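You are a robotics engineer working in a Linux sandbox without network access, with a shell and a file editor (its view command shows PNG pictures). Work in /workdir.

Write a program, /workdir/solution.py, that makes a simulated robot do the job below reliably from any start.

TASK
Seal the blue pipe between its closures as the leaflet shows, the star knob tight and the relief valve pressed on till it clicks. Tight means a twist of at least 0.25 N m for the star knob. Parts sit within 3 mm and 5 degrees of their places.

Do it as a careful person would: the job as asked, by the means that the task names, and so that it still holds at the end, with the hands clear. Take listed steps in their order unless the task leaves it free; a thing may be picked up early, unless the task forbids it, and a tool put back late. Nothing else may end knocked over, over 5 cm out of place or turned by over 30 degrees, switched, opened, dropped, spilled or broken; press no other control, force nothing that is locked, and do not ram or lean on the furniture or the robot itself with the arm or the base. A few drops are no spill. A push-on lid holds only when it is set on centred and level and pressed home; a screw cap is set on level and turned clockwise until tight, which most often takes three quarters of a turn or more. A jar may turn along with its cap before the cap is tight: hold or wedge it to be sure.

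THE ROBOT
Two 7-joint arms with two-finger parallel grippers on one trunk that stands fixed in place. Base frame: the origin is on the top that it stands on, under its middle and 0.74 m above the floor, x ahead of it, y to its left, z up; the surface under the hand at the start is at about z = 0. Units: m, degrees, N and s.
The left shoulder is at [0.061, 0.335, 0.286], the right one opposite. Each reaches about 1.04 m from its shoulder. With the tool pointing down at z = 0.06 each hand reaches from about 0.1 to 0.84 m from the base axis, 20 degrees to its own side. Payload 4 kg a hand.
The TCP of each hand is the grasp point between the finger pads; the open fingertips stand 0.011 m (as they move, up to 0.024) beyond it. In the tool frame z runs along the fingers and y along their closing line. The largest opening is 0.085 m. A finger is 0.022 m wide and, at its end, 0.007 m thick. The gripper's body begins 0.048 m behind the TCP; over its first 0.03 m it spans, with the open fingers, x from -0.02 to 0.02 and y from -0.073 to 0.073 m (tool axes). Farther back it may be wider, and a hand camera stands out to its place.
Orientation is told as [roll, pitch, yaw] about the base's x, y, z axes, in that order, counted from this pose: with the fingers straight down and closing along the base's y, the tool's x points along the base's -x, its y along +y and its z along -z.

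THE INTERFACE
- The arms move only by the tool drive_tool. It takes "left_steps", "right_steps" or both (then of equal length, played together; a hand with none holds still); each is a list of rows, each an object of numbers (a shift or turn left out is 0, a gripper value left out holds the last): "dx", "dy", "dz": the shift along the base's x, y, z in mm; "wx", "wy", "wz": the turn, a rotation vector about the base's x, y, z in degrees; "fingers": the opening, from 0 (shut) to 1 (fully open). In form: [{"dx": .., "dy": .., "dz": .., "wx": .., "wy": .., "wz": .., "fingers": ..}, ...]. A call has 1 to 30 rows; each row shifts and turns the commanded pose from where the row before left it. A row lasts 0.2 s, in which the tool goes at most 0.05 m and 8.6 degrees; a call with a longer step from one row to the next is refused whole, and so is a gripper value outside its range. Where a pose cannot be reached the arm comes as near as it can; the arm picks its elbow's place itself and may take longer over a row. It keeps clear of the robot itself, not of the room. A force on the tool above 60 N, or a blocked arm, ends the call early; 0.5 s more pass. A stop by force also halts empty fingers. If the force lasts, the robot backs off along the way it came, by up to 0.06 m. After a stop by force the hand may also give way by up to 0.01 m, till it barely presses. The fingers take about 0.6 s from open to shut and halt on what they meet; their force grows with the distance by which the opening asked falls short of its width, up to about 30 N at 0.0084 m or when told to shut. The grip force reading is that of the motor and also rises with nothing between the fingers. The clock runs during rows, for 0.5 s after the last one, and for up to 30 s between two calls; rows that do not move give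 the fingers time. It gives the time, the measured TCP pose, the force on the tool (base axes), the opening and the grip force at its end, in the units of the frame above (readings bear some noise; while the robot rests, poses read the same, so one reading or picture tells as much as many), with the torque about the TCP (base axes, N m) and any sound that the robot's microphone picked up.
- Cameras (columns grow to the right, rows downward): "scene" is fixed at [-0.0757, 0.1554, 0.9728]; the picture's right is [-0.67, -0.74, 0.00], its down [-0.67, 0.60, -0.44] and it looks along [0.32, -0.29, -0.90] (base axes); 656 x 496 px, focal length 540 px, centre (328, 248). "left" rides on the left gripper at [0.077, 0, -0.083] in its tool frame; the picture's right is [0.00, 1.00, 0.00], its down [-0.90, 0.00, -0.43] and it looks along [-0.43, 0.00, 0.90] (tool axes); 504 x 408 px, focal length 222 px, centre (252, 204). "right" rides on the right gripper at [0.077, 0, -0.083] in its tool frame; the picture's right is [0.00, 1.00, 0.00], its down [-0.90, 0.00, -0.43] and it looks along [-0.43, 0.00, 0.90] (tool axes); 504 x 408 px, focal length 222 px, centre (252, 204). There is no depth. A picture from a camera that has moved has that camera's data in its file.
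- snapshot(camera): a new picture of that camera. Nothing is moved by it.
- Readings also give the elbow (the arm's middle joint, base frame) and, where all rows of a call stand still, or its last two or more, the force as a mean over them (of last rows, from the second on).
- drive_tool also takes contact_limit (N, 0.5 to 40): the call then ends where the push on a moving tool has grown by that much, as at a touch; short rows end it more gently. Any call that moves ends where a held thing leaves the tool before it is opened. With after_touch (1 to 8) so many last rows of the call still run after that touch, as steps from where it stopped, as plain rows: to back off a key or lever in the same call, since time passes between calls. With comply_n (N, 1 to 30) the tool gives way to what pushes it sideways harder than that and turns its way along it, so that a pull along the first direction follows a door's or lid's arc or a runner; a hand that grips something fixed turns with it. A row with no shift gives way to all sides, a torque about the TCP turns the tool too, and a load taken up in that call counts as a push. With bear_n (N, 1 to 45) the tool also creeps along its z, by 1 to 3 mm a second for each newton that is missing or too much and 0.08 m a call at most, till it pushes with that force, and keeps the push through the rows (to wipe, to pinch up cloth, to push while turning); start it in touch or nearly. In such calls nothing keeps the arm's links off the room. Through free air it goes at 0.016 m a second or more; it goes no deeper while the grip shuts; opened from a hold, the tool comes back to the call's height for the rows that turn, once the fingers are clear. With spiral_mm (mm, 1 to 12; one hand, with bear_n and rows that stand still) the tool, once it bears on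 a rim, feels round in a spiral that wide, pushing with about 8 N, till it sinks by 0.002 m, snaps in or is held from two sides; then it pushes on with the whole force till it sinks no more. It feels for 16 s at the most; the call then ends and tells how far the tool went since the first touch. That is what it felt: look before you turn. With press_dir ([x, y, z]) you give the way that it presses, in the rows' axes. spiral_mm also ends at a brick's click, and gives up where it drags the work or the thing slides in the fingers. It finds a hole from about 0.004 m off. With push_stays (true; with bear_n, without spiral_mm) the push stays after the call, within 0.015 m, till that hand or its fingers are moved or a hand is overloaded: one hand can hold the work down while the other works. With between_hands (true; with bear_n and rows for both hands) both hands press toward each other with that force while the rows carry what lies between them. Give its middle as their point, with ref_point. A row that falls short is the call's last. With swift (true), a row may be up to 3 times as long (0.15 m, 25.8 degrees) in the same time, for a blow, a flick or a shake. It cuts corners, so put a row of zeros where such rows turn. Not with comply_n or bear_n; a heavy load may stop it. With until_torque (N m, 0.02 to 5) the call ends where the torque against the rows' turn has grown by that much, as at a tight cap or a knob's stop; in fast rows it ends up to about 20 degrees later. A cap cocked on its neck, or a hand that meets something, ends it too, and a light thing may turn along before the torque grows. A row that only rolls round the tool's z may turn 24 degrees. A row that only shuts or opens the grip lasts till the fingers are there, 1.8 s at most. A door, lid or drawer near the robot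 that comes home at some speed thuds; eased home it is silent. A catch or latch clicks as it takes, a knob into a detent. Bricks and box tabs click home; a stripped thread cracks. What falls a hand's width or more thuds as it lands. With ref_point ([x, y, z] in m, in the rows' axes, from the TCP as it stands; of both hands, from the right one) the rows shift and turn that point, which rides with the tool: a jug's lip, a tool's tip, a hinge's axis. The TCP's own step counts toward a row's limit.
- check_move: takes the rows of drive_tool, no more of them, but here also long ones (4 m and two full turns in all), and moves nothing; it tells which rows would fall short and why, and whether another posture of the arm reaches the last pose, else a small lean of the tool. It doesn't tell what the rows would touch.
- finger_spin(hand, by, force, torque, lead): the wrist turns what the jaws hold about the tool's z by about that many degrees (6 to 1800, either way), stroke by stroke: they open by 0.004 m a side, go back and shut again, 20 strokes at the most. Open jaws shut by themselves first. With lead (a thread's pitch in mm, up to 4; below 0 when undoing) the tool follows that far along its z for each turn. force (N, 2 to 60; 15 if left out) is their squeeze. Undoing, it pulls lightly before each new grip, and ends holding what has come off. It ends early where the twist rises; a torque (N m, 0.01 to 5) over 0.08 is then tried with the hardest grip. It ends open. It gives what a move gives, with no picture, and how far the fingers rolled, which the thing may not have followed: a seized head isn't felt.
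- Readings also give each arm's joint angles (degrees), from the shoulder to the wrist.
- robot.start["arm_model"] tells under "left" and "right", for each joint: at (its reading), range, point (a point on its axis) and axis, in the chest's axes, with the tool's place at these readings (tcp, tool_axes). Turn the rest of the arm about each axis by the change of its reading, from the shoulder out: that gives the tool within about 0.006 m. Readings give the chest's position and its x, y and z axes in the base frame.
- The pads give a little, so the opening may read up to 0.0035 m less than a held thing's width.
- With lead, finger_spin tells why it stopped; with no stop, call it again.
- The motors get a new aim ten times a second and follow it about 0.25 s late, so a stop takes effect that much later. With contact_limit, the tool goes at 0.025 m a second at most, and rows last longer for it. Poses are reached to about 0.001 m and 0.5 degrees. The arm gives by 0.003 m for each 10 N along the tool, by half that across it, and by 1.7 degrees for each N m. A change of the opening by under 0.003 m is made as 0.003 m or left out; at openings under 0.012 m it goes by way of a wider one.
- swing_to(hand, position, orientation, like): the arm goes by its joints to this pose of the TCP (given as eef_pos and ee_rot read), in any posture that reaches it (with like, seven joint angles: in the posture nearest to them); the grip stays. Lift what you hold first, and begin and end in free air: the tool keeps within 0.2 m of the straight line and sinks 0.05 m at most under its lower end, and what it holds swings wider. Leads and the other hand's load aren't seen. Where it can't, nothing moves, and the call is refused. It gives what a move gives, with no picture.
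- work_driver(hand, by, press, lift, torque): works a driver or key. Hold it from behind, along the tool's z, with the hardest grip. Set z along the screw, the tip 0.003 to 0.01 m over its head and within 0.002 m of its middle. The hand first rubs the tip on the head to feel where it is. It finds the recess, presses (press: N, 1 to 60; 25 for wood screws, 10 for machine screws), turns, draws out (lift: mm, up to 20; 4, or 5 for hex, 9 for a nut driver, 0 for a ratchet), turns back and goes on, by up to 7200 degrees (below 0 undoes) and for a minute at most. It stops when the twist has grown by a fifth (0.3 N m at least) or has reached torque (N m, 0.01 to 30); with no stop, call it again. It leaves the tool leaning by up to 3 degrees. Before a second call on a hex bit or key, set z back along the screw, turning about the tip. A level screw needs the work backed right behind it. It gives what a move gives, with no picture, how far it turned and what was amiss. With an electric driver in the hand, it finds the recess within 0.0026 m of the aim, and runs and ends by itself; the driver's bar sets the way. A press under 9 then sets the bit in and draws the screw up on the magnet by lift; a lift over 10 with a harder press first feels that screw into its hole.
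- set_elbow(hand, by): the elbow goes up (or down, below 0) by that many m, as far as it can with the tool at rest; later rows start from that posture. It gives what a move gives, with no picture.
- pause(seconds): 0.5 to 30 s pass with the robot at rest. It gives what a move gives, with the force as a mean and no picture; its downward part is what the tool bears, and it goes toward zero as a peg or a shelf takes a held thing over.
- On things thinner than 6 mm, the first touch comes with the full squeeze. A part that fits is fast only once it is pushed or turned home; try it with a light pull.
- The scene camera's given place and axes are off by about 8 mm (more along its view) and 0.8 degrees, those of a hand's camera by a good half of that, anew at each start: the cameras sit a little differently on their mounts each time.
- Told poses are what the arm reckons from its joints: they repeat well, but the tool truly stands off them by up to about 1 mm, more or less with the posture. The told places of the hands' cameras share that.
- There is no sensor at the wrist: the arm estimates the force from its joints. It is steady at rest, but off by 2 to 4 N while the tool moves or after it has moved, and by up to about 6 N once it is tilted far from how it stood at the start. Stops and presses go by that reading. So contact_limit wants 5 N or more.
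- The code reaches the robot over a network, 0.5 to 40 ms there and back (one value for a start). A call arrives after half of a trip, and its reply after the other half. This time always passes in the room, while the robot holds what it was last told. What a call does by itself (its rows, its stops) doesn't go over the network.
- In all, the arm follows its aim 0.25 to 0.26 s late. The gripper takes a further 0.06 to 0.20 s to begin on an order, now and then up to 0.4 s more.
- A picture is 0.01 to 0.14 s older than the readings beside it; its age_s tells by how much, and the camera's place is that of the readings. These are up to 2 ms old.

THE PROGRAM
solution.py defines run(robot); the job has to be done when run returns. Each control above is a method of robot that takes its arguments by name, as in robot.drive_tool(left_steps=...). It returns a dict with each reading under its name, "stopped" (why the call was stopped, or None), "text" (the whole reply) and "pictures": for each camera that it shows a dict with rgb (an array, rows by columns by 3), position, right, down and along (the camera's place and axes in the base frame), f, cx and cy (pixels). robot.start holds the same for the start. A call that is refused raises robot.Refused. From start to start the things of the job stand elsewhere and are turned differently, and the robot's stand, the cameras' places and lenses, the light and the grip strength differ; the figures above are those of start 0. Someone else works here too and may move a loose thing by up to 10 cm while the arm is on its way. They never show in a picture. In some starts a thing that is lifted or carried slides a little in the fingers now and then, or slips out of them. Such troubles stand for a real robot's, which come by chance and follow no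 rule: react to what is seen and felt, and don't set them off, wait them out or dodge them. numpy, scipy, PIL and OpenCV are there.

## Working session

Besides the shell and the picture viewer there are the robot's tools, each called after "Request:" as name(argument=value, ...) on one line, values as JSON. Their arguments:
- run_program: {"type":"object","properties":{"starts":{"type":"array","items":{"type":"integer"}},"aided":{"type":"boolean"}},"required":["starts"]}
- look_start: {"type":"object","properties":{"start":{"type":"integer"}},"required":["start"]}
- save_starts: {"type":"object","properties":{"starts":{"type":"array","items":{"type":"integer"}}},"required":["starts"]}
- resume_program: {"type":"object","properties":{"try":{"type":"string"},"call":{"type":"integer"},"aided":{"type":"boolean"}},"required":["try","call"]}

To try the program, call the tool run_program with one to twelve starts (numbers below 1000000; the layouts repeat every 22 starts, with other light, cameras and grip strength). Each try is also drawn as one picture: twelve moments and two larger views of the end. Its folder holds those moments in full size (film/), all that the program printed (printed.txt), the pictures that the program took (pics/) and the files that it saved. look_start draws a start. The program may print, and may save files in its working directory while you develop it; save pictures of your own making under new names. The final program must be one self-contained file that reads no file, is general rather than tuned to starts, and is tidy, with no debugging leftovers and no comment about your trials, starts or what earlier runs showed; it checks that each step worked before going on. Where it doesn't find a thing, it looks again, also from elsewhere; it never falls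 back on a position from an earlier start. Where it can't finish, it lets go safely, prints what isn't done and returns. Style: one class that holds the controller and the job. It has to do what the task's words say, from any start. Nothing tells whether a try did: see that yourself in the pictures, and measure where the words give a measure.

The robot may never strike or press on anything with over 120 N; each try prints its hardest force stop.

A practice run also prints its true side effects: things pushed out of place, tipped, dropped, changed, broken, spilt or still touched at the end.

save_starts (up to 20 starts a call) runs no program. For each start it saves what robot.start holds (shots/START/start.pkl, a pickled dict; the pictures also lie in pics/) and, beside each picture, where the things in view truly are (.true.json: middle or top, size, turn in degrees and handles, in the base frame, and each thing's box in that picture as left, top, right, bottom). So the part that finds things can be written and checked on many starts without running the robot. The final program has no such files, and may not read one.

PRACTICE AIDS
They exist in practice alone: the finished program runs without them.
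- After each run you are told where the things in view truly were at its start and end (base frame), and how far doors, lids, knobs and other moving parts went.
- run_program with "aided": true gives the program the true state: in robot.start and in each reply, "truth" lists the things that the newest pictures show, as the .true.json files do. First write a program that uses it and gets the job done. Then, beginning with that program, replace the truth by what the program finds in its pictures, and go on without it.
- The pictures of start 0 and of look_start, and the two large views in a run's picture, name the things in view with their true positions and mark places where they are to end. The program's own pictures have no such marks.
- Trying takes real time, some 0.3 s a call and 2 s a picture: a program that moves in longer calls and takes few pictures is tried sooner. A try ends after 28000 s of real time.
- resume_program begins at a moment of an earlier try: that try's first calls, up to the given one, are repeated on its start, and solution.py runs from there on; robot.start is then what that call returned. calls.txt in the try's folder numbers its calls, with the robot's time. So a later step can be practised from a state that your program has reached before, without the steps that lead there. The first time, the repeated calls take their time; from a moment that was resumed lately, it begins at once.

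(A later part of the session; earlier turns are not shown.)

```bash
cd /workdir; ls runs/049_start105; grep -n "knob" runs/049_start105/debug.txt | cut -c1-260 | head -70
```

```text
calls.txt
debug.txt
film
film.png
log.pkl
pics
printed.txt
solution.py
2:         *knob[100.  56.] p0 q0.88 l0.15 u23.5 e[10.1  0.2 -0.5] | *valve[ 267. -124.] p90 q0.83 l0.13 u27.1 e[11.8 -3.   0.2] T90 | *seal[159. -48.] p180 q0.73 l0.01 u25.0 e[10.1 -1.2  0. ] | *seal[-28. 339.] p0 q0.64 l0.01 u22.4 e[ 9.1  4.2 -0. ]
4:         knob[100.  56.] p0 q0.88 l0.15 u23.5 | valve[ 267. -124.] p90 q0.83 l0.13 u27.1 | seal[159. -48.] p180 q0.73 l0.01 u25.0 | seal[-28. 339.] p0 q0.64 l0.01 u22.4
6:         *valve[ 256. -120.] p90 q0.83 l0.15 u1.8 e[0.9 0.6 0.2] T90 | knob[100.  56.] p0 q0.88 l0.15 u23.5 | seal[159. -48.] p180 q0.73 l0.01 u25.0 | seal[-28. 339.] p0 q0.64 l0.01 u22.4
9:         *knob[91. 56.] p0 q0.90 l0.15 u2.0 e[ 0.8 -0.2 -0.5] | *pipe[123. 437.] p0 q0.84 l0.15 u2.5 e[ 1.3 -0.8 -0. ] | valve[ 256. -120.] p90 q0.83 l0.15 u1.8 | *peg[193. 355.] p0 q0.79 l0.15 u2.1 | *core[193. 355.] p0 q0.74 l0.15 u1.9 e[ 0.5 -0.3 -0. ] | 
13:         knob[91. 56.] p0 q0.90 l0.15 u2.0 | *core[192. 356.] p0 q0.87 l0.15 u2.1 e[-0.   0.8 -0. ] | *pipe[123. 437.] p0 q0.84 l0.15 u2.5 e[ 1.3 -0.8 -0. ] | valve[ 256. -120.] p90 q0.83 l0.15 u1.8 | *peg[193. 355.] p0 q0.79 l0.15 u2.1 | *seal[-37. 335.] p
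16:         *knob[90. 57.] p0 q0.90 l0.15 u1.8 e[ 0.2  1.3 -0.5] | core[192. 356.] p0 q0.87 l0.15 u2.1 | *closure[ -13. -113.] p0 q0.84 l0.15 u1.8 e[ 0.   1.2 -0. ] | pipe[123. 437.] p0 q0.84 l0.15 u2.5 | *valve[ 256. -120.] p90 q0.83 l0.15 u1.8 e[0.9 0.6 0.2]
28:         *knob[90. 57.] p0 q0.90 l0.15 u1.8 e[ 0.2  1.3 -0.5] | core[192. 356.] p0 q0.87 l0.15 u2.1 | closure[ -13. -113.] p0 q0.84 l0.15 u1.8 | *valve[ 256. -120.] p90 q0.83 l0.15 u1.8 e[0.9 0.6 0.2] T90 | *pipe[120. 437.] p0 q0.83 l0.15 u2.9 e[-1.7 -0.5 -
31:         *knob[90. 57.] p0 q0.90 l0.15 u1.8 e[ 0.2  1.3 -0.5] | core[192. 356.] p0 q0.87 l0.15 u2.1 | closure[ -13. -113.] p0 q0.84 l0.15 u1.8 | *valve[ 256. -120.] p90 q0.83 l0.15 u1.8 e[0.9 0.6 0.2] T90 | *pipe[120. 437.] p0 q0.83 l0.15 u2.9 e[-1.7 -0.5 -
35:         *knob[90. 57.] p0 q0.90 l0.15 u1.8 e[ 0.2  1.3 -0.5] | core[192. 356.] p0 q0.87 l0.15 u2.1 | closure[ -13. -113.] p0 q0.84 l0.15 u1.8 | *valve[ 256. -120.] p90 q0.83 l0.15 u1.8 e[0.9 0.6 0.2] T90 | *pipe[120. 437.] p0 q0.83 l0.15 u2.9 e[-1.7 -0.5 -
38:         *knob[90. 57.] p0 q0.90 l0.15 u1.8 e[ 0.2  1.3 -0.5] | core[192. 356.] p0 q0.87 l0.15 u2.1 | closure[ -13. -113.] p0 q0.84 l0.15 u1.8 | valve[ 256. -120.] p90 q0.83 l0.15 u1.8 | pipe[120. 437.] p0 q0.83 l0.15 u2.9 | peg[193. 355.] p0 q0.79 l0.15 u2
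60:         knob[90. 57.] p0 q0.90 l0.15 u1.8 | core[192. 356.] p0 q0.87 l0.15 u2.1 | closure[ -13. -113.] p0 q0.84 l0.15 u1.8 | valve[ 256. -120.] p90 q0.83 l0.15 u1.8 | *pipe[120. 437.] p0 q0.82 l0.15 u2.8 e[-1.7 -0.7 -0. ] | peg[193. 355.] p0 q0.79 l0.15 u2
74:         knob[90. 57.] p0 q0.90 l0.15 u1.8 | *pipe[122. 438.] p0 q0.85 l0.15 u2.2 e[-0.1  0.4 -0. ] | closure[ -13. -113.] p0 q0.84 l0.15 u1.8 | valve[ 256. -120.] p90 q0.83 l0.15 u1.8 | *core[192. 356.] p0 q0.81 l0.15 u1.7 e[-0.5  0.7 -0. ] | *peg[193. 355
77:         knob[90. 57.] p0 q0.90 l0.15 u1.8 | closure[ -13. -113.] p0 q0.84 l0.15 u1.8 | valve[ 256. -120.] p90 q0.83 l0.15 u1.8 | *pipe[122. 439.] p0 q0.82 l0.15 u2.1 e[-0.4  0.6 -0. ] | *peg[191. 356.] p0 q0.79 l0.15 u1.6 | *core[191. 356.] p0 q0.77 l0.15 
81:         knob[90. 57.] p0 q0.90 l0.15 u1.8 | closure[ -13. -113.] p0 q0.84 l0.15 u1.8 | valve[ 256. -120.] p90 q0.83 l0.15 u1.8 | *peg[192. 355.] p0 q0.77 l0.15 u1.3 | *core[192. 356.] p0 q0.73 l0.15 u1.2 e[-0.5  0.9  0. ] | *pipe[123. 438.] p0 q0.71 l0.15 
84:         knob[90. 57.] p0 q0.90 l0.15 u1.8 | closure[ -13. -113.] p0 q0.84 l0.15 u1.8 | valve[ 256. -120.] p90 q0.83 l0.15 u1.8 | *peg[192. 356.] p0 q0.72 l0.15 u1.2 | *pipe[123. 438.] p0 q0.71 l0.15 u2.3 e[ 0.6 -0.1 -0. ] | *core[191. 356.] p0 q0.69 l0.15 
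103:         *knob[90. 56.] p0 q0.88 l0.15 u1.9 e[-0.3  0.1 -0.5] | closure[ -13. -113.] p0 q0.84 l0.15 u1.8 | valve[ 256. -120.] p90 q0.83 l0.15 u1.8 | *peg[192. 356.] p0 q0.72 l0.15 u1.2 | *pipe[123. 438.] p0 q0.71 l0.15 u2.3 e[ 0.6 -0.1 -0. ] | seal[149. -4
116:         *knob[90. 56.] p0 q0.88 l0.15 u1.9 e[-0.3  0.1 -0.5] | closure[ -13. -113.] p0 q0.84 l0.15 u1.8 | *valve[ 256. -120.] p90 q0.83 l0.15 u1.8 e[0.9 0.6 0.2] T90 | *pipe[123. 439.] p0 q0.81 l0.15 u2.0 e[ 1.   0.8 -0. ] | *peg[192. 356.] p0 q0.72 l0.15
119:         *peg[192. 356.] p0 q0.93 l0.15 u1.7 | *pipe[123. 439.] p0 q0.90 l0.15 u1.3 e[0.7 0.5 0. ] | *knob[90. 56.] p0 q0.88 l0.15 u1.9 e[-0.3  0.1 -0.5] | closure[ -13. -113.] p0 q0.84 l0.15 u1.8 | *valve[ 256. -120.] p90 q0.83 l0.15 u1.8 e[0.9 0.6 0.2] T
123:         *peg[192. 355.] p0 q0.90 l0.15 u1.6 | *pipe[122. 438.] p0 q0.87 l0.15 u1.2 e[ 0.2  0.2 -0. ] | *knob[90. 56.] p0 q0.88 l0.15 u1.9 e[-0.3  0.1 -0.5] | closure[ -13. -113.] p0 q0.84 l0.15 u1.8 | *valve[ 256. -120.] p90 q0.83 l0.15 u1.8 e[0.9 0.6 0.2
126:         *knob[90. 56.] p0 q0.88 l0.15 u1.9 e[-0.3  0.1 -0.5] | *pipe[123. 439.] p0 q0.87 l0.15 u1.3 e[ 0.7  0.5 -0. ] | closure[ -13. -113.] p0 q0.84 l0.15 u1.8 | *peg[192. 355.] p0 q0.84 l0.15 u1.6 | *valve[ 256. -120.] p90 q0.83 l0.15 u1.8 e[0.9 0.6 0.2
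150:         *knob[90. 56.] p0 q0.88 l0.15 u2.8 e[-0.2  0.1 -0.5] | *closure[ -13. -113.] p0 q0.84 l0.15 u1.8 e[ 0.   1.2 -0. ] | *peg[192. 355.] p0 q0.84 l0.15 u1.6 | valve[ 256. -120.] p90 q0.83 l0.15 u1.8 | *seal[149. -46.] p180 q0.63 l0.03 u1.7 e[ 0.   1.1
159:         *knob[89. 56.] p0 q0.92 l0.15 u1.8 e[-1.   0.1 -0.5] | *closure[ -13. -113.] p0 q0.84 l0.15 u1.8 e[ 0.   1.2 -0. ] | peg[192. 355.] p0 q0.84 l0.15 u1.6 | *valve[ 255. -120.] p90 q0.78 l0.15 u1.5 e[-0.1  0.6  0.2] T90 | *seal[148. -47.] p180 q0.71 
162:         *knob[89. 56.] p0 q0.90 l0.15 u1.7 e[-0.7 -0.2 -0.5] | *closure[ -13. -113.] p0 q0.84 l0.15 u1.8 e[ 0.   1.2 -0. ] | peg[192. 355.] p0 q0.84 l0.15 u1.6 | *valve[ 255. -120.] p90 q0.80 l0.15 u1.3 e[0.1 0.6 0.2] T90 | *seal[149. -47.] p180 q0.75 l0.
166:         *knob[90. 56.] p0 q0.88 l0.15 u1.8 e[-0.5  0.2 -0.5] | *closure[ -13. -113.] p0 q0.84 l0.15 u1.8 e[ 0.   1.2 -0. ] | peg[192. 355.] p0 q0.84 l0.15 u1.6 | *seal[149. -47.] p180 q0.78 l0.15 u1.1 e[-0.2  0.3 -0. ] | *valve[ 255. -120.] p90 q0.72 l0.1
169:         *knob[90. 56.] p0 q0.88 l0.15 u1.8 e[-0.5  0.2 -0.5] | *closure[ -13. -113.] p0 q0.84 l0.15 u1.8 e[ 0.   1.2 -0. ] | peg[192. 355.] p0 q0.84 l0.15 u1.6 | *seal[149. -47.] p180 q0.78 l0.15 u1.2 e[ 0.5  0.2 -0. ] | valve[ 255. -120.] p90 q0.72 l0.15
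193:         *knob[90. 57.] p0 q0.87 l0.15 u1.6 e[ 0.   0.5 -0.5] | valve[ 255. -121.] p90 q0.84 l0.15 u1.6 | closure[ -13. -113.] p0 q0.84 l0.15 u1.8 | *peg[192. 355.] p0 q0.84 l0.15 u1.6 | knob[-326.  700.] p52 q0.51 l0.10 u16.8
203:         *knob[90. 57.] p0 q0.87 l0.15 u1.6 e[ 0.   0.5 -0.5] | *valve[ 255. -121.] p90 q0.84 l0.15 u1.6 e[-0.3  0.3  0.2] T90 | *closure[ -13. -113.] p0 q0.84 l0.15 u1.8 e[ 0.   1.2 -0. ] | peg[192. 355.] p0 q0.84 l0.15 u1.6 | knob[-326.  700.] p52 q0.51 
210:         *closure[ -12. -113.] p0 q0.92 l0.15 u1.8 e[ 1.2  1.1 -0. ] | knob[90. 57.] p0 q0.87 l0.15 u1.6 | valve[ 255. -121.] p90 q0.84 l0.15 u1.6 | peg[192. 355.] p0 q0.84 l0.15 u1.6 | knob[-326.  700.] p52 q0.51 l0.10 u16.8
223:         knob[90. 57.] p0 q0.87 l0.15 u1.6 | *valve[ 255. -121.] p90 q0.84 l0.15 u1.6 e[-0.3  0.3  0.2] T90 | *peg[192. 355.] p0 q0.84 l0.15 u1.6 | *closure[ -13. -114.] p0 q0.71 l0.15 u1.5 e[ 0.2  0.3 -0. ] | knob[-326.  700.] p52 q0.51 l0.10 u16.8
226:         knob[90. 57.] p0 q0.87 l0.15 u1.6 | *valve[ 255. -121.] p90 q0.84 l0.15 u1.6 e[-0.3  0.3  0.2] T90 | *peg[192. 355.] p0 q0.84 l0.15 u1.6 | *closure[ -13. -114.] p0 q0.68 l0.15 u1.2 e[ 0.4  0.3 -0. ] | knob[-326.  700.] p52 q0.51 l0.10 u16.8
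230:         *knob[90. 57.] p0 q0.87 l0.15 u1.6 e[ 0.   0.5 -0.5] | valve[ 255. -121.] p90 q0.84 l0.15 u1.6 | peg[192. 355.] p0 q0.84 l0.15 u1.6 | *closure[ -13. -113.] p0 q0.81 l0.15 u1.0 e[0.4 0.6 0. ] | knob[-326.  700.] p52 q0.51 l0.10 u16.8
233:         *knob[90. 57.] p0 q0.87 l0.15 u1.6 e[ 0.   0.5 -0.5] | valve[ 255. -121.] p90 q0.84 l0.15 u1.6 | peg[192. 355.] p0 q0.84 l0.15 u1.6 | *closure[ -13. -113.] p0 q0.71 l0.15 u1.3 e[0.5 0.9 0. ] | knob[-326.  700.] p52 q0.51 l0.10 u16.8
252:         *knob[90. 56.] p0 q0.91 l0.15 u1.9 e[ 0.4 -0.1 -0.5] | *peg[192. 355.] p0 q0.88 l0.15 u2.1 | valve[ 255. -121.] p90 q0.84 l0.15 u1.6 | knob[-326.  700.] p52 q0.51 l0.10 u16.8
255:STEP star knob 311.3
256:  PLAN star knob [90.4 55.9 11.5] none None
263:         *knob[89. 55.] p0 q0.89 l0.15 u1.6 e[-0.7 -0.9 -0.5] | peg[192. 355.] p0 q0.88 l0.15 u2.1 | *valve[ 255. -121.] p90 q0.84 l0.15 u1.6 e[-0.3  0.3  0.2] T90 | knob[-326.  700.] p52 q0.51 l0.10 u16.8
266:         peg[192. 355.] p0 q0.88 l0.15 u2.1 | *valve[ 255. -121.] p90 q0.84 l0.15 u1.6 e[-0.3  0.3  0.2] T90 | *knob[90. 56.] p0 q0.78 l0.15 u1.2 e[-0.1 -0.4 -0.5] | knob[-326.  700.] p52 q0.51 l0.10 u16.8
270:         peg[192. 355.] p0 q0.88 l0.15 u2.1 | *knob[90. 56.] p0 q0.85 l0.15 u1.1 e[-0.3 -0.4 -0.5] | valve[ 255. -121.] p90 q0.84 l0.15 u1.6 | knob[-326.  700.] p52 q0.51 l0.10 u16.8
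273:         peg[192. 355.] p0 q0.88 l0.15 u2.1 | valve[ 255. -121.] p90 q0.84 l0.15 u1.6 | knob[-326.  700.] p52 q0.51 l0.10 u16.8
274:Setback: the star knob is not where it was
278:         peg[192. 355.] p0 q0.88 l0.15 u2.1 | *valve[ 255. -121.] p90 q0.84 l0.15 u1.6 e[-0.3  0.3  0.2] T90 | knob[-326.  700.] p52 q0.51 l0.10 u16.8
279:STEP star knob 338.3
293:         *peg[192. 355.] p0 q0.88 l0.15 u2.1 | *valve[ 255. -121.] p90 q0.84 l0.15 u1.6 e[-0.3  0.3  0.2] T90 | *knob[ 87. -25.] p0 q0.67 l0.15 u8.9 e[-2.9 -1.7 -0.5]
295:         *peg[192. 355.] p0 q0.88 l0.15 u2.1 | *valve[ 255. -121.] p90 q0.84 l0.15 u1.6 e[-0.3  0.3  0.2] T90 | knob[ 87. -25.] p0 q0.67 l0.15 u8.9
298:         *knob[ 89. -24.] p0 q0.88 l0.15 u2.1 e[-0.9 -1.2 -0.5] | peg[192. 355.] p0 q0.88 l0.15 u2.1 | *valve[ 255. -121.] p90 q0.84 l0.15 u1.6 e[-0.3  0.3  0.2] T90
299:  PLAN star knob [ 89.1 -24.2  11.5] none None
313:         knob[ 89. -24.] p0 q0.88 l0.15 u2.1 | peg[192. 355.] p0 q0.88 l0.15 u2.1 | valve[ 255. -121.] p90 q0.84 l0.15 u1.6
316:         *knob[ 89. -24.] p0 q0.88 l0.15 u2.1 e[-0.9 -1.2 -0.5] | peg[192. 355.] p0 q0.88 l0.15 u2.1 | valve[ 255. -121.] p90 q0.84 l0.15 u1.6
325:         peg[192. 355.] p0 q0.88 l0.15 u2.1 | *valve[ 255. -121.] p90 q0.84 l0.15 u1.6 e[-0.3  0.3  0.2] T90 | *knob[94. 28.] p0 q0.62 l0.15 u4.9 e[-0.2 -0.4 -0.5]
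332:         *knob[95. 27.] p0 q0.91 l0.15 u2.3 e[ 0.7 -0.8 -0.5] | *peg[192. 355.] p0 q0.88 l0.15 u2.1 | *valve[ 256. -120.] p89 q0.80 l0.15 u1.5 e[0.8 0.5 0.2] T90
333:  PLAN star knob [94.7 27.2 11.5] none None
342:         *knob[95. 27.] p0 q0.91 l0.15 u2.3 e[ 0.7 -0.8 -0.5] | *peg[192. 355.] p0 q0.88 l0.15 u2.1 | *valve[ 256. -120.] p89 q0.80 l0.15 u1.5 e[0.8 0.5 0.2] T90
345:         peg[192. 355.] p0 q0.88 l0.15 u2.1 | *valve[ 256. -120.] p89 q0.80 l0.15 u1.5 e[0.8 0.5 0.2] T90 | *knob[95. 28.] p0 q0.77 l0.15 u2.1 e[ 0.7 -0.3 -0.5]
354:         peg[192. 355.] p0 q0.88 l0.15 u2.1 | *knob[51. 57.] p0 q0.83 l0.15 u2.5 e[ 0.4  0.9 -0.5] | valve[ 256. -120.] p89 q0.80 l0.15 u1.5
355:  PLAN star knob [51.4 56.9 11.5] none None
356:Setback: no hand gets to the star knob
358:         *peg[192. 355.] p0 q0.88 l0.15 u2.1 | *knob[51. 57.] p0 q0.83 l0.15 u2.5 e[ 0.4  0.9 -0.5] | valve[ 256. -120.] p89 q0.80 l0.15 u1.5
359:STEP star knob 469.9
362:         *peg[192. 355.] p0 q0.88 l0.15 u2.1 | *knob[51. 56.] p0 q0.87 l0.15 u1.7 e[ 0.2 -0.2 -0.5] | valve[ 256. -120.] p89 q0.80 l0.15 u1.5
363:  PLAN star knob [51.2 55.8 11.5] none None
364:Setback: no hand gets to the star knob
366:         *peg[192. 355.] p0 q0.88 l0.15 u2.1 | *knob[51. 56.] p0 q0.87 l0.15 u1.7 e[ 0.2 -0.2 -0.5] | valve[ 256. -120.] p89 q0.80 l0.15 u1.5
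367:STEP star knob 477.8
373:         *peg[192. 355.] p0 q0.88 l0.15 u2.1 | knob[51. 56.] p0 q0.87 l0.15 u5.0 | *valve[ 256. -120.] p89 q0.80 l0.15 u1.5 e[0.8 0.5 0.2] T90
378:         peg[192. 355.] p0 q0.88 l0.15 u2.1 | valve[ 256. -120.] p89 q0.80 l0.15 u1.5 | *knob[60. 56.] p0 q0.85 l0.15 u23.3 e[ 9.2  0.4 -0.5]
383:         *peg[192. 355.] p0 q0.88 l0.15 u2.1 | *knob[50. 56.] p0 q0.85 l0.15 u1.9 e[-0.6 -0.3 -0.5] | *valve[ 256. -120.] p89 q0.80 l0.15 u1.5 e[0.8 0.5 0.2] T90
384:  PLAN star knob [50.4 55.7 11.5] none None
385:Setback: no hand gets to the star knob
387:         peg[192. 355.] p0 q0.88 l0.15 u2.1 | knob[50. 56.] p0 q0.85 l0.15 u1.9 | *valve[ 256. -120.] p89 q0.80 l0.15 u1.5 e[0.8 0.5 0.2] T90
388:STEP star knob 507.3
```

```bash
cd /workdir; sed -n 260,644p src/a_head.py
```

```text
         task("star knob", KNOB, ROD, foot=172, width=36, low=10, proud=7, force=6, slants=(0,)),
         task("relief valve", VALVE, NIPPLE, foot=28, width=21.4, low=26, proud=5.5)]


def inverted(step):
    """The step as it would be for its part upside down."""
    if step.kind is SEAL:
        return next(other for other in STEPS if other.kind is SEAL and other is not step)
    return Bag(**{**vars(step), "turn": turned(0, 180), "low": 0.003 if step.kind is KNOB else step.low})


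def lies(turn):
    """Whether a part that is turned so rests on its side or leans."""
    return abs(turn[2, 2]) < 0.97


def hold_for(step, hand, slant, lying=False):
    """The part's pose in the tool frame at which the tool has this slant once the part is upright.

    A slender part that is lying is taken so that the fingers clear the bench.
    """
    kind, tip, upright = step.kind, fingertip(step.width), pointing(0, slant)
    if lying and kind.slender:
        sine, cosine = np.abs(upright[2, [2, 0]])
        anchor = np.array([0, 0, tip - min((kind.radius - 0.002 - PAD_HALF_WIDTH * sine) / cosine, 0.008)])
        height = kind.length - 0.014
    else:
        anchor = np.array([0 if step.deep else -0.008 * np.clip(slant / 20, -1, 1), 0, tip - step.deep])
        lowest = min(upright[2] @ (x, 0, tip) for x in (-PAD_HALF_WIDTH, PAD_HALF_WIDTH))
        height = step.low + upright[2] @ anchor - lowest
    return Bag(hand=hand, centre=anchor + (kind.length / 2 - height) * upright[2], turn=upright.T @ step.turn)


def stances(thing, top, slant):
    """The tool's rotations for taking a thing whose top points this way with such a slant.

    An upright star knob is taken with one lobe on one pad and two on the other.
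    """
    if not lies(thing.turn):
        return pointing(heading(thing.turn[:, 0]) + np.arange(90, 450, 36 if thing.kind is KNOB else 15), slant)
    tilts = slant + np.array([1, -1]) * angle_between(top, UP)
    return pointing(heading(top) + np.array([0, 180]), tilts)[np.abs(tilts) < 58]


def righted(hold, goal, rotation):
    """The tool's rotation nearest to this one at which the held part stands or lies as at the goal."""
    axis = hold.turn[:, 2]
    return levelled(unit(axis * axis[2] - UP) if lies(goal.turn) else axis * goal.turn[2, 2], rotation)


def bulk(thing, margin=0.0):
    """The signed distance from a part, as a function of points."""
    return drum(thing.centre, thing.turn[:, 2], thing.kind.radius + margin, thing.kind.length)


def on_spot(kind, spot, turn):
    """The pose of a part that rests so on the bench."""
    return Bag(kind=kind, centre=spot - (kind.corners @ turn[2]).min() * UP, turn=turn)


# Pictures

# The logarithms of red over green and of green over blue, and the levels of likeness at which patches are cut out.
TINTS = {"red": (1.0, 0.26), "blue": (-0.3, -0.32), "cream": (0.09, 0.23), "brass": (0.23, 0.7)}
BLOB_LEVELS = {"blue": (0.25, 0.55), "cream": (0.5,), "red": (0.4,), "brass": (0.55,), "black": (0.85, 1.3, 1.8)}
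BALL = unit(block((-1, 0, 1), (-1, 0, 1), (-1, 0, 1))) * 1.05


def balanced(rgb):
    """The picture scaled so that the bench top is about (1, 1, 1)."""
    rgb = rgb.astype(np.float32) + 4
    some = rgb[::4, ::4].reshape(-1, 3)
    some = some[some.mean(1) >= np.median(some.mean(1))]
    tints, cast = np.log(some / some.mean(1, keepdims=True)), np.zeros(3)
    for spread in (0.2, 0.1, 0.05, 0.05):
        weights = np.exp(-((tints - cast) ** 2).sum(1) / spread ** 2) + 1e-12
        cast = weights @ tints / weights.sum()
    white = np.exp(cast) * np.average(some.mean(1), weights=weights)
    return cv2.GaussianBlur(rgb / white.astype(np.float32), (0, 0), 0.6)


def likeness(rgb, colour):
    """How much each pixel is of this colour: about 0 for the bench top, about 1 for the part."""
    logs = np.log(rgb)
    tint = logs[..., :2] - logs[..., 1:]
    if colour in ("dark", "black"):
        return -logs.mean(-1) / 0.6 - 2 * np.linalg.norm(tint, axis=-1) * (colour == "black")
    typical = np.array(TINTS[colour], np.float32)
    typical /= typical @ typical
    share, aside = tint @ typical, np.abs(tint[..., 0] * typical[1] - tint[..., 1] * typical[0])
    return np.clip(np.minimum(share - aside, 3 - share), 0, 1)


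def project(view, points):
    local = (points - view.origin) @ view.axes.T
    return (local[..., :2] / np.maximum(local[..., 2:], 1e-3) * view.focal + view.middle).clip(-9000, 9000)


def at_height(view, pixel, height):
    """The point at this height that the pixel shows."""
    ray = np.append((pixel - view.middle) / view.focal, 1) @ view.axes
    return view.origin + ray * (height - view.origin[2]) / min(ray[2], -0.02)


def sample(image, pixels, mode=cv2.INTER_LINEAR):
    flat = pixels.reshape(len(pixels), -1, 2).astype(np.float32)
    values = cv2.remap(image, flat, None, mode, borderMode=cv2.BORDER_REPLICATE)
    return values.reshape(pixels.shape[:-1] + image.shape[2:])


def cover(view, pieces, farthest=np.inf):
    """Notes that these convex pieces hide whatever lies beyond them."""
    for corners in pieces:
        distance = min(np.linalg.norm(corners - view.origin, axis=1).max(), farthest)
        corners = corners[(corners - view.origin) @ view.axes[2] > 0.008]
        if len(corners) > 2:
            polygon = cv2.convexHull(np.rint(project(view, corners)).astype(np.int32))
            (left, top), (right, bottom) = polygon.min((0, 1)).clip(0), (polygon.max((0, 1)) + 1).clip(0)
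            window = view.cover[top:bottom, left:right]
            if window.size:
                shade = cv2.fillConvexPoly(window.copy(), polygon - np.int32([left, top]), float(distance))
                np.minimum(window, shade, out=window)


def visible(view, points):
    pixels = project(view, points)
    inside = np.all((pixels > 2) & (pixels < np.array(view.cover.shape[::-1]) - 3), -1)
    return inside & (np.linalg.norm(points - view.origin, axis=-1) <= sample(view.cover, pixels, cv2.INTER_NEAREST))


def blobs(view, colour, free):
    """Convex outlines of the patches of one colour."""
    for level in BLOB_LEVELS[colour]:
        mask = ((view.like[colour] > level) & free).astype(np.uint8)
        for line in cv2.findContours(mask, cv2.RETR_LIST, cv2.CHAIN_APPROX_SIMPLE)[0]:
            if cv2.contourArea(line, True) < -8:
                yield cv2.convexHull(np.vstack([line + shift for shift in 0.45 * BALL[:, :2]]).astype(np.float32))


def centroid(polygon):
    moments = cv2.moments(polygon)
    return np.array([moments["m10"], moments["m01"]]) / max(moments["m00"], 1e-9)


def outline(view, shape, centre, turn):
    """Points on the outline of a body in space, and the outward direction at each in the picture."""
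    rings = []
    for piece in shape.pieces:
        corners = centre + piece @ turn.T
        if shape.kind != "edges":
            order = cv2.convexHull(project(view, corners).astype(np.float32), returnPoints=False)[:, 0]
            corners = corners[np.append(order, order[0])]
        pixels = project(view, corners)
        sides = np.diff(pixels, axis=0)
        normals = unit(sides[:, ::-1] * (1, -1))
        ends = np.append(0, np.cumsum(np.linalg.norm(sides, axis=1)))
        count = 12 if shape.kind == "edges" else int(np.clip(ends[-1] / 2.5, 8, 120))
        stops = (np.arange(count) + 0.5) / count * ends[-1]
        rings.append(Bag(points=np.stack([np.interp(stops, ends, values) for values in corners.T], 1),
                         outward=normals[np.searchsorted(ends, stops).clip(1, len(normals)) - 1],
                         normals=normals, offsets=(pixels[:-1] * normals).sum(1)))
    points, outward = np.vstack([ring.points for ring in rings]), np.vstack([ring.outward for ring in rings])
    owner = np.repeat(np.arange(len(rings)), [len(ring.points) for ring in rings])
    keep, pixels = np.ones(len(points), bool), project(view, points)
    for number, ring in enumerate(rings if shape.kind != "edges" else ()):
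        inside = (pixels @ ring.normals.T - ring.offsets).max(1) < 0
        keep &= (owner == number) | (inside == (shape.kind == "bore"))
    return points[keep], outward[keep] * (-1 if shape.kind == "bore" else 1)


def edges(view, colour, pixels, normals, reach):
    """How far along each normal the colour ends, and how clearly it does."""
    steps = np.arange(-reach - 2, reach + 2.1, 0.5)
    rays = pixels[:, None] + normals[:, None] * steps[:, None]
    sideways = 0.7 * normals[:, None, ::-1] * (1, -1)
    rgb = (sample(view.rgb, rays + sideways) + sample(view.rgb, rays - sideways)) / 2
    slope = np.linalg.norm(rgb[:, 2:] - rgb[:, :-2], axis=2)
    if colour is None:
        drop = np.clip(slope[:, 3:-3] / rgb[:, 4:-4].mean(2) / 0.12, 0, 1)
    else:
        like = likeness(rgb, colour)
        if colour == "blue":  # Its sheen leaves little colour at the pipe's dark rim.
            like = np.clip(likeness(rgb, "dark"), like, np.minimum(5 * like, 1))
        if colour == "black":  # The star knob has a hub of brass.
            like = np.maximum(like, likeness(rgb, "brass"))
        drop = np.clip(like[:, :-8] - like[:, 8:], 0, 1)
    rows = np.arange(len(pixels))[:, None]
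    best = (slope[:, 3:-3] * drop * np.exp(-(steps[4:-4] / reach) ** 2 / 2)).argmax(1)[:, None]
    near = best + np.arange(7)
    peak = np.maximum(slope[rows, near] - 0.6 * slope[rows, near].max(1, keepdims=True), 0) + 1e-9
    return (peak * steps[near + 1]).sum(1) / peak.sum(1), np.clip(2 * drop[rows, best][:, 0] - 0.4, 0, 1)


def fit(view, bodies, centre, turn, spread, frame=np.eye(3), reaches=(5, 3, 2), floor=-np.inf):
    """Moves the bodies until their outline, as far as it is above the floor, lies on the picture's edges.

    The spread tells how far they may be expected to shift along (m) and turn about (rad) the frame's axes.
    A seventh unknown takes up the blur that makes dark things look thinner.
    """
    prior = np.eye(7) / 0.4
    prior[:6, :6] = np.kron(np.eye(2), frame.T) / np.maximum(spread, 1e-6)[:, None]
    prior, moved = prior.T @ prior, np.zeros(7)
    for reach in reaches:
        rows, total = [], 0
        for shape in bodies:
            points, normals = outline(view, shape, centre, turn)
            total += len(points)
            shown = visible(view, points) & (points[:, 2] > floor) if len(points) else np.zeros(0, bool)
            if shown.any():
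                points, normals = points[shown], normals[shown]
                pixels, depth = project(view, points), (points - view.origin) @ view.axes[2:].T
                rate = np.c_[normals * view.focal, -((pixels - view.middle) * normals).sum(1)] @ view.axes / depth
                gaps, trust = edges(view, shape.colour, pixels, normals, reach)
                rows.append(np.c_[rate, np.cross(points - centre, rate), np.ones(len(rate)), gaps - moved[6], trust])
        if not rows:
            return Bag(centre=centre, turn=turn, quality=0.0, shown=0.0)
        rows, step = np.vstack(rows), np.zeros(7)
        rates, gaps, trust = rows[:, :7], rows[:, 7], rows[:, 8]
        for scale in reach * np.array([1, 0.5, 0.3, 0.3]):
            weighted = rates.T * trust / (1 + ((gaps - rates @ step) / scale) ** 2)
            step = np.linalg.solve(weighted @ rates + prior, weighted @ gaps - prior @ moved)
        moved += step
        centre, turn = centre + step[:3], Rotation.from_rotvec(step[3:6]).as_matrix() @ turn
    agreement = trust * np.exp(-((gaps - rates @ step) / 0.9) ** 2)
    return Bag(centre=centre, turn=turn, quality=agreement.sum() / (len(gaps) + 2), shown=len(gaps) / total)


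def spotted(view, marks, centres, yaws):
    """For each pose on the bench, how many of the marks stand out from the ring around them."""
    turns, score = turned(yaws), np.zeros(len(yaws))
    for colour, middle, ring in marks:
        points = centres[:, None] + np.vstack([middle, ring]) @ turns.transpose(0, 2, 1)
        like = sample(view.like[colour], project(view, points))
        contrast = like[:, 0] - np.sort(like[:, 1:], 1)[:, -3]
        score += np.where(visible(view, points[:, 0]), np.clip(2 * contrast, 0, 1.2) - 0.2, 0)
    return score


def match(view, marks, random):
    """The best pose on the bench for a pattern of marks, taking each coloured patch for one of them."""
    best, yaws = Bag(score=0.0), np.arange(0.0, 360.0, 2.0)
    for colour in {mark[0] for mark in marks} & {"red", "brass"}:
        for blob in blobs(view, colour, view.cover > 0):
            for middle in (mark[1] for mark in marks if mark[0] == colour):
                spot = at_height(view, centroid(blob), middle[2])
                if np.linalg.norm(spot) < 1.2:
                    centres = spot - turned(yaws) @ middle
                    scores = spotted(view, marks, centres, yaws)
                    if scores.max() > best.score:
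                        best = Bag(score=scores.max(), centre=centres[scores.argmax()], yaw=yaws[scores.argmax()])
    if best.score > 0:
        size = np.mean([np.linalg.norm(ring - middle, axis=1).mean() for _, middle, ring in marks])
        centres = best.centre + 0.25 * size * random.normal(size=(600, 3)) * FLAT
        yaws = best.yaw + 100 * size * random.normal(size=600)
        scores = spotted(view, marks, centres, yaws)
        top = np.argsort(-scores)[:12]
        best = Bag(score=scores.max(), centre=centres[top].mean(0), turn=turned(yaws[top].mean()))
    return best


def averaged(new, old):
    """A new sighting of the base plate, drawn toward the old one if they agree on where the nipple is."""
    if old and np.linalg.norm(new.centre - old.centre + NIPPLE.x * (new.turn - old.turn)[:, 0]) < 0.005:
        share = new.error ** 2 / (new.error ** 2 + old.error ** 2)
        new.centre = new.centre + share * (old.centre - new.centre)
        new.turn = turned(heading((new.turn + share * (old.turn - new.turn))[:, 0]))
    return new


def on_plate(plate, point):
    """Whether the point lies over the base plate."""
    return bool(plate) and wedge(plate, PLATE_FACES[:4])(point) < 0


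def sunk_in(plate, thing):
    """Whether a part as it was sighted would clearly reach into the base plate."""
    corners = thing.centre + thing.kind.corners @ thing.turn.T
    return bool(plate) and wedge(plate, PLATE_FACES)(corners).min() < -0.004 - thing.error - plate.error


def resting(view, kind, blob, turn, floor=None):
    """The part put down so that it covers the patch, and how well it does. One that fell may be on the base plate."""
    if floor is None:
        raised = kind in view.fallen and resting(view, kind, blob, turn, PLATE_TOP)
        return raised if raised and on_plate(view.known_plate, raised.centre) else resting(view, kind, blob, turn, 0)
    corners = kind.corners @ turn.T
    pixel = aim = centroid(blob)
    for _ in range(2):
        centre = at_height(view, pixel, floor - corners[:, 2].min())
        polygon = cv2.convexHull(project(view, centre + corners).astype(np.float32))
        pixel = pixel + aim - centroid(polygon)
    shared = cv2.intersectConvexConvex(blob, polygon)[0]
    overlap = shared / (cv2.contourArea(blob) + cv2.contourArea(polygon) - shared)
    return Bag(kind=kind, centre=centre, turn=turn, overlap=overlap)


def rests(view, kind, blob):
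    """The ways in which a part may rest to make this patch."""
    if kind is CORE:
        guess = resting(view, kind, blob, np.eye(3), PEG.length)
        around = project(view, guess.centre * FLAT + lathe((21, 8), sides=12))
        if np.median(sample(view.like[PEG.colour], around)) > 0.2:
            return [guess]
    guesses, pitches = [], kind.pitches + LEANS * (kind in view.fallen and not kind.slender)
    for pitch in pitches if resting(view, kind, blob, np.eye(3)).overlap > 0.15 else ():
        yaws = range(0, 360, 30) if pitch % 90 else [0]
        if pitch == 90:
            yaw = max(range(0, 180, 15), key=lambda a: resting(view, kind, blob, turned(a, 90)).overlap)
            yaws = [yaw] if kind.alike else [yaw, yaw + 180]
        guesses += [resting(view, kind, blob, turned(yaw, pitch) @ turned(spin))
                    for yaw, spin in product(yaws, kind.spins)]
    return guesses


def uncertainty(view, point):
    """How far off a point on the bench may be that is placed by this picture."""
    sight = point - view.origin
    return view.doubt * (sight @ sight) / max(-sight[2] - 0.03, 0.005)


def ring_shows(view, thing):
    """How clearly (from -1 to 1) the ring on the part's underside shows, or 0 if it is not expected to."""
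    ring = thing.kind.underside
    if not ring or unit(thing.centre - view.origin) @ thing.turn[:, 2] < ring.facing:
        return 0
    points = thing.centre + np.array([ring.beside, *ring.circles]) @ thing.turn.T
    like = likeness(sample(view.rgb, project(view, points)), ring.colour)
    return np.clip(np.median(like[1:].max(0) - like[0]) / 0.15 - 1.3, -1, 1)


def beyond_edge(view, point):
    """Whether the picture shows more of the dark floor than of the bench top around this point."""
    around = point * FLAT + lathe((40, 0))
    return np.mean(visible(view, around) & (likeness(sample(view.rgb, project(view, around)), "dark") > 1.4)) > 0.5


def measure(view, thing):
    """Fits a resting part to the picture.

    An unusual rest is believed less readily unless the part has fallen, and so is leaning on something.
    A ring that has once shown clearly keeps counting, as it is faint from afar.
    """
    kind, pitch = thing.kind, round(angle_between(thing.turn[:, 2], UP))
    leans = pitch not in kind.pitches
    roll, spin = 0.5 * (kind is KNOB and pitch == 90), 0.3 * (kind is KNOB or lies(thing.turn))
    found = fit(view, kind.bodies, thing.centre, thing.turn, [0.01, 0.01, 0, roll, 0.15 * leans, spin],
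                turned(heading(thing.turn[:, 2])))
    if leans:
        before, after = (kind.corners @ np.c_[thing.turn[2], found.turn[2]]).min(0)
        found.centre = at_height(view, project(view, found.centre), thing.centre[2] + before - after)
    found.kind, found.error = kind, uncertainty(view, found.centre) / max(found.shown, 0.1) ** 2
    unusual = leans or pitch not in kind.pitches[:kind.usual] and kind not in view.fallen
    ringed = any(old.ring > 0.5 and same_spot(old, found) and same_rest(old, found) for old in view.known_parts)
    found.ring = 1 if ringed else ring_shows(view, found)
    found.credit = found.quality * (found.shown ** 0.5 + 0.4 * found.ring) - 0.12 * unusual
    found.credit -= 0.5 * beyond_edge(view, found.centre) + 0.3 * sunk_in(view.known_plate, found)
    return found


def same_rest(one, other):
    """Whether two sightings show the same kind of part with its axis the same way."""
    agreement = one.turn[:, 2] @ other.turn[:, 2]
    alike = one.kind is other.kind and lies(one.turn) == lies(other.turn)
    return alike and (abs(agreement) if one.kind.alike else agreement) > 0.8


def same_spot(one, other):
    """Whether two sightings are too near each other to be of different things."""
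    reach = min(one.error + other.error + one.kind.radius, 0.06) if one.kind.colour == other.kind.colour else 0.015
    return np.linalg.norm(one.centre - other.centre) < reach


def recognise(view, blob, kinds):
    """The part that explains a patch best. The lead that it has over its rivals is handed on between pictures."""
    guesses, known = [guess for kind in kinds for guess in rests(view, kind, blob)], view.known_parts
    least = max([0.62] + [guess.overlap - 0.15 for guess in guesses])
    found = [measure(view, guess) for guess in guesses if guess.overlap >= least]
    found += [measure(view, old) for old in known if old.kind in kinds and any(same_spot(old, new) for new in found)]
    for thing in found:
        thing.lead = thing.credit + max((old.lead for old in known if same_spot(old, thing) and same_rest(old, thing)),
                                        default=0)
    best = max(found, key=lambda thing: thing.lead, default=None)
    if best:
        best.lead = min([0.15] + [best.lead - rival.lead for rival in found if not same_rest(rival, best)])
    return best
```

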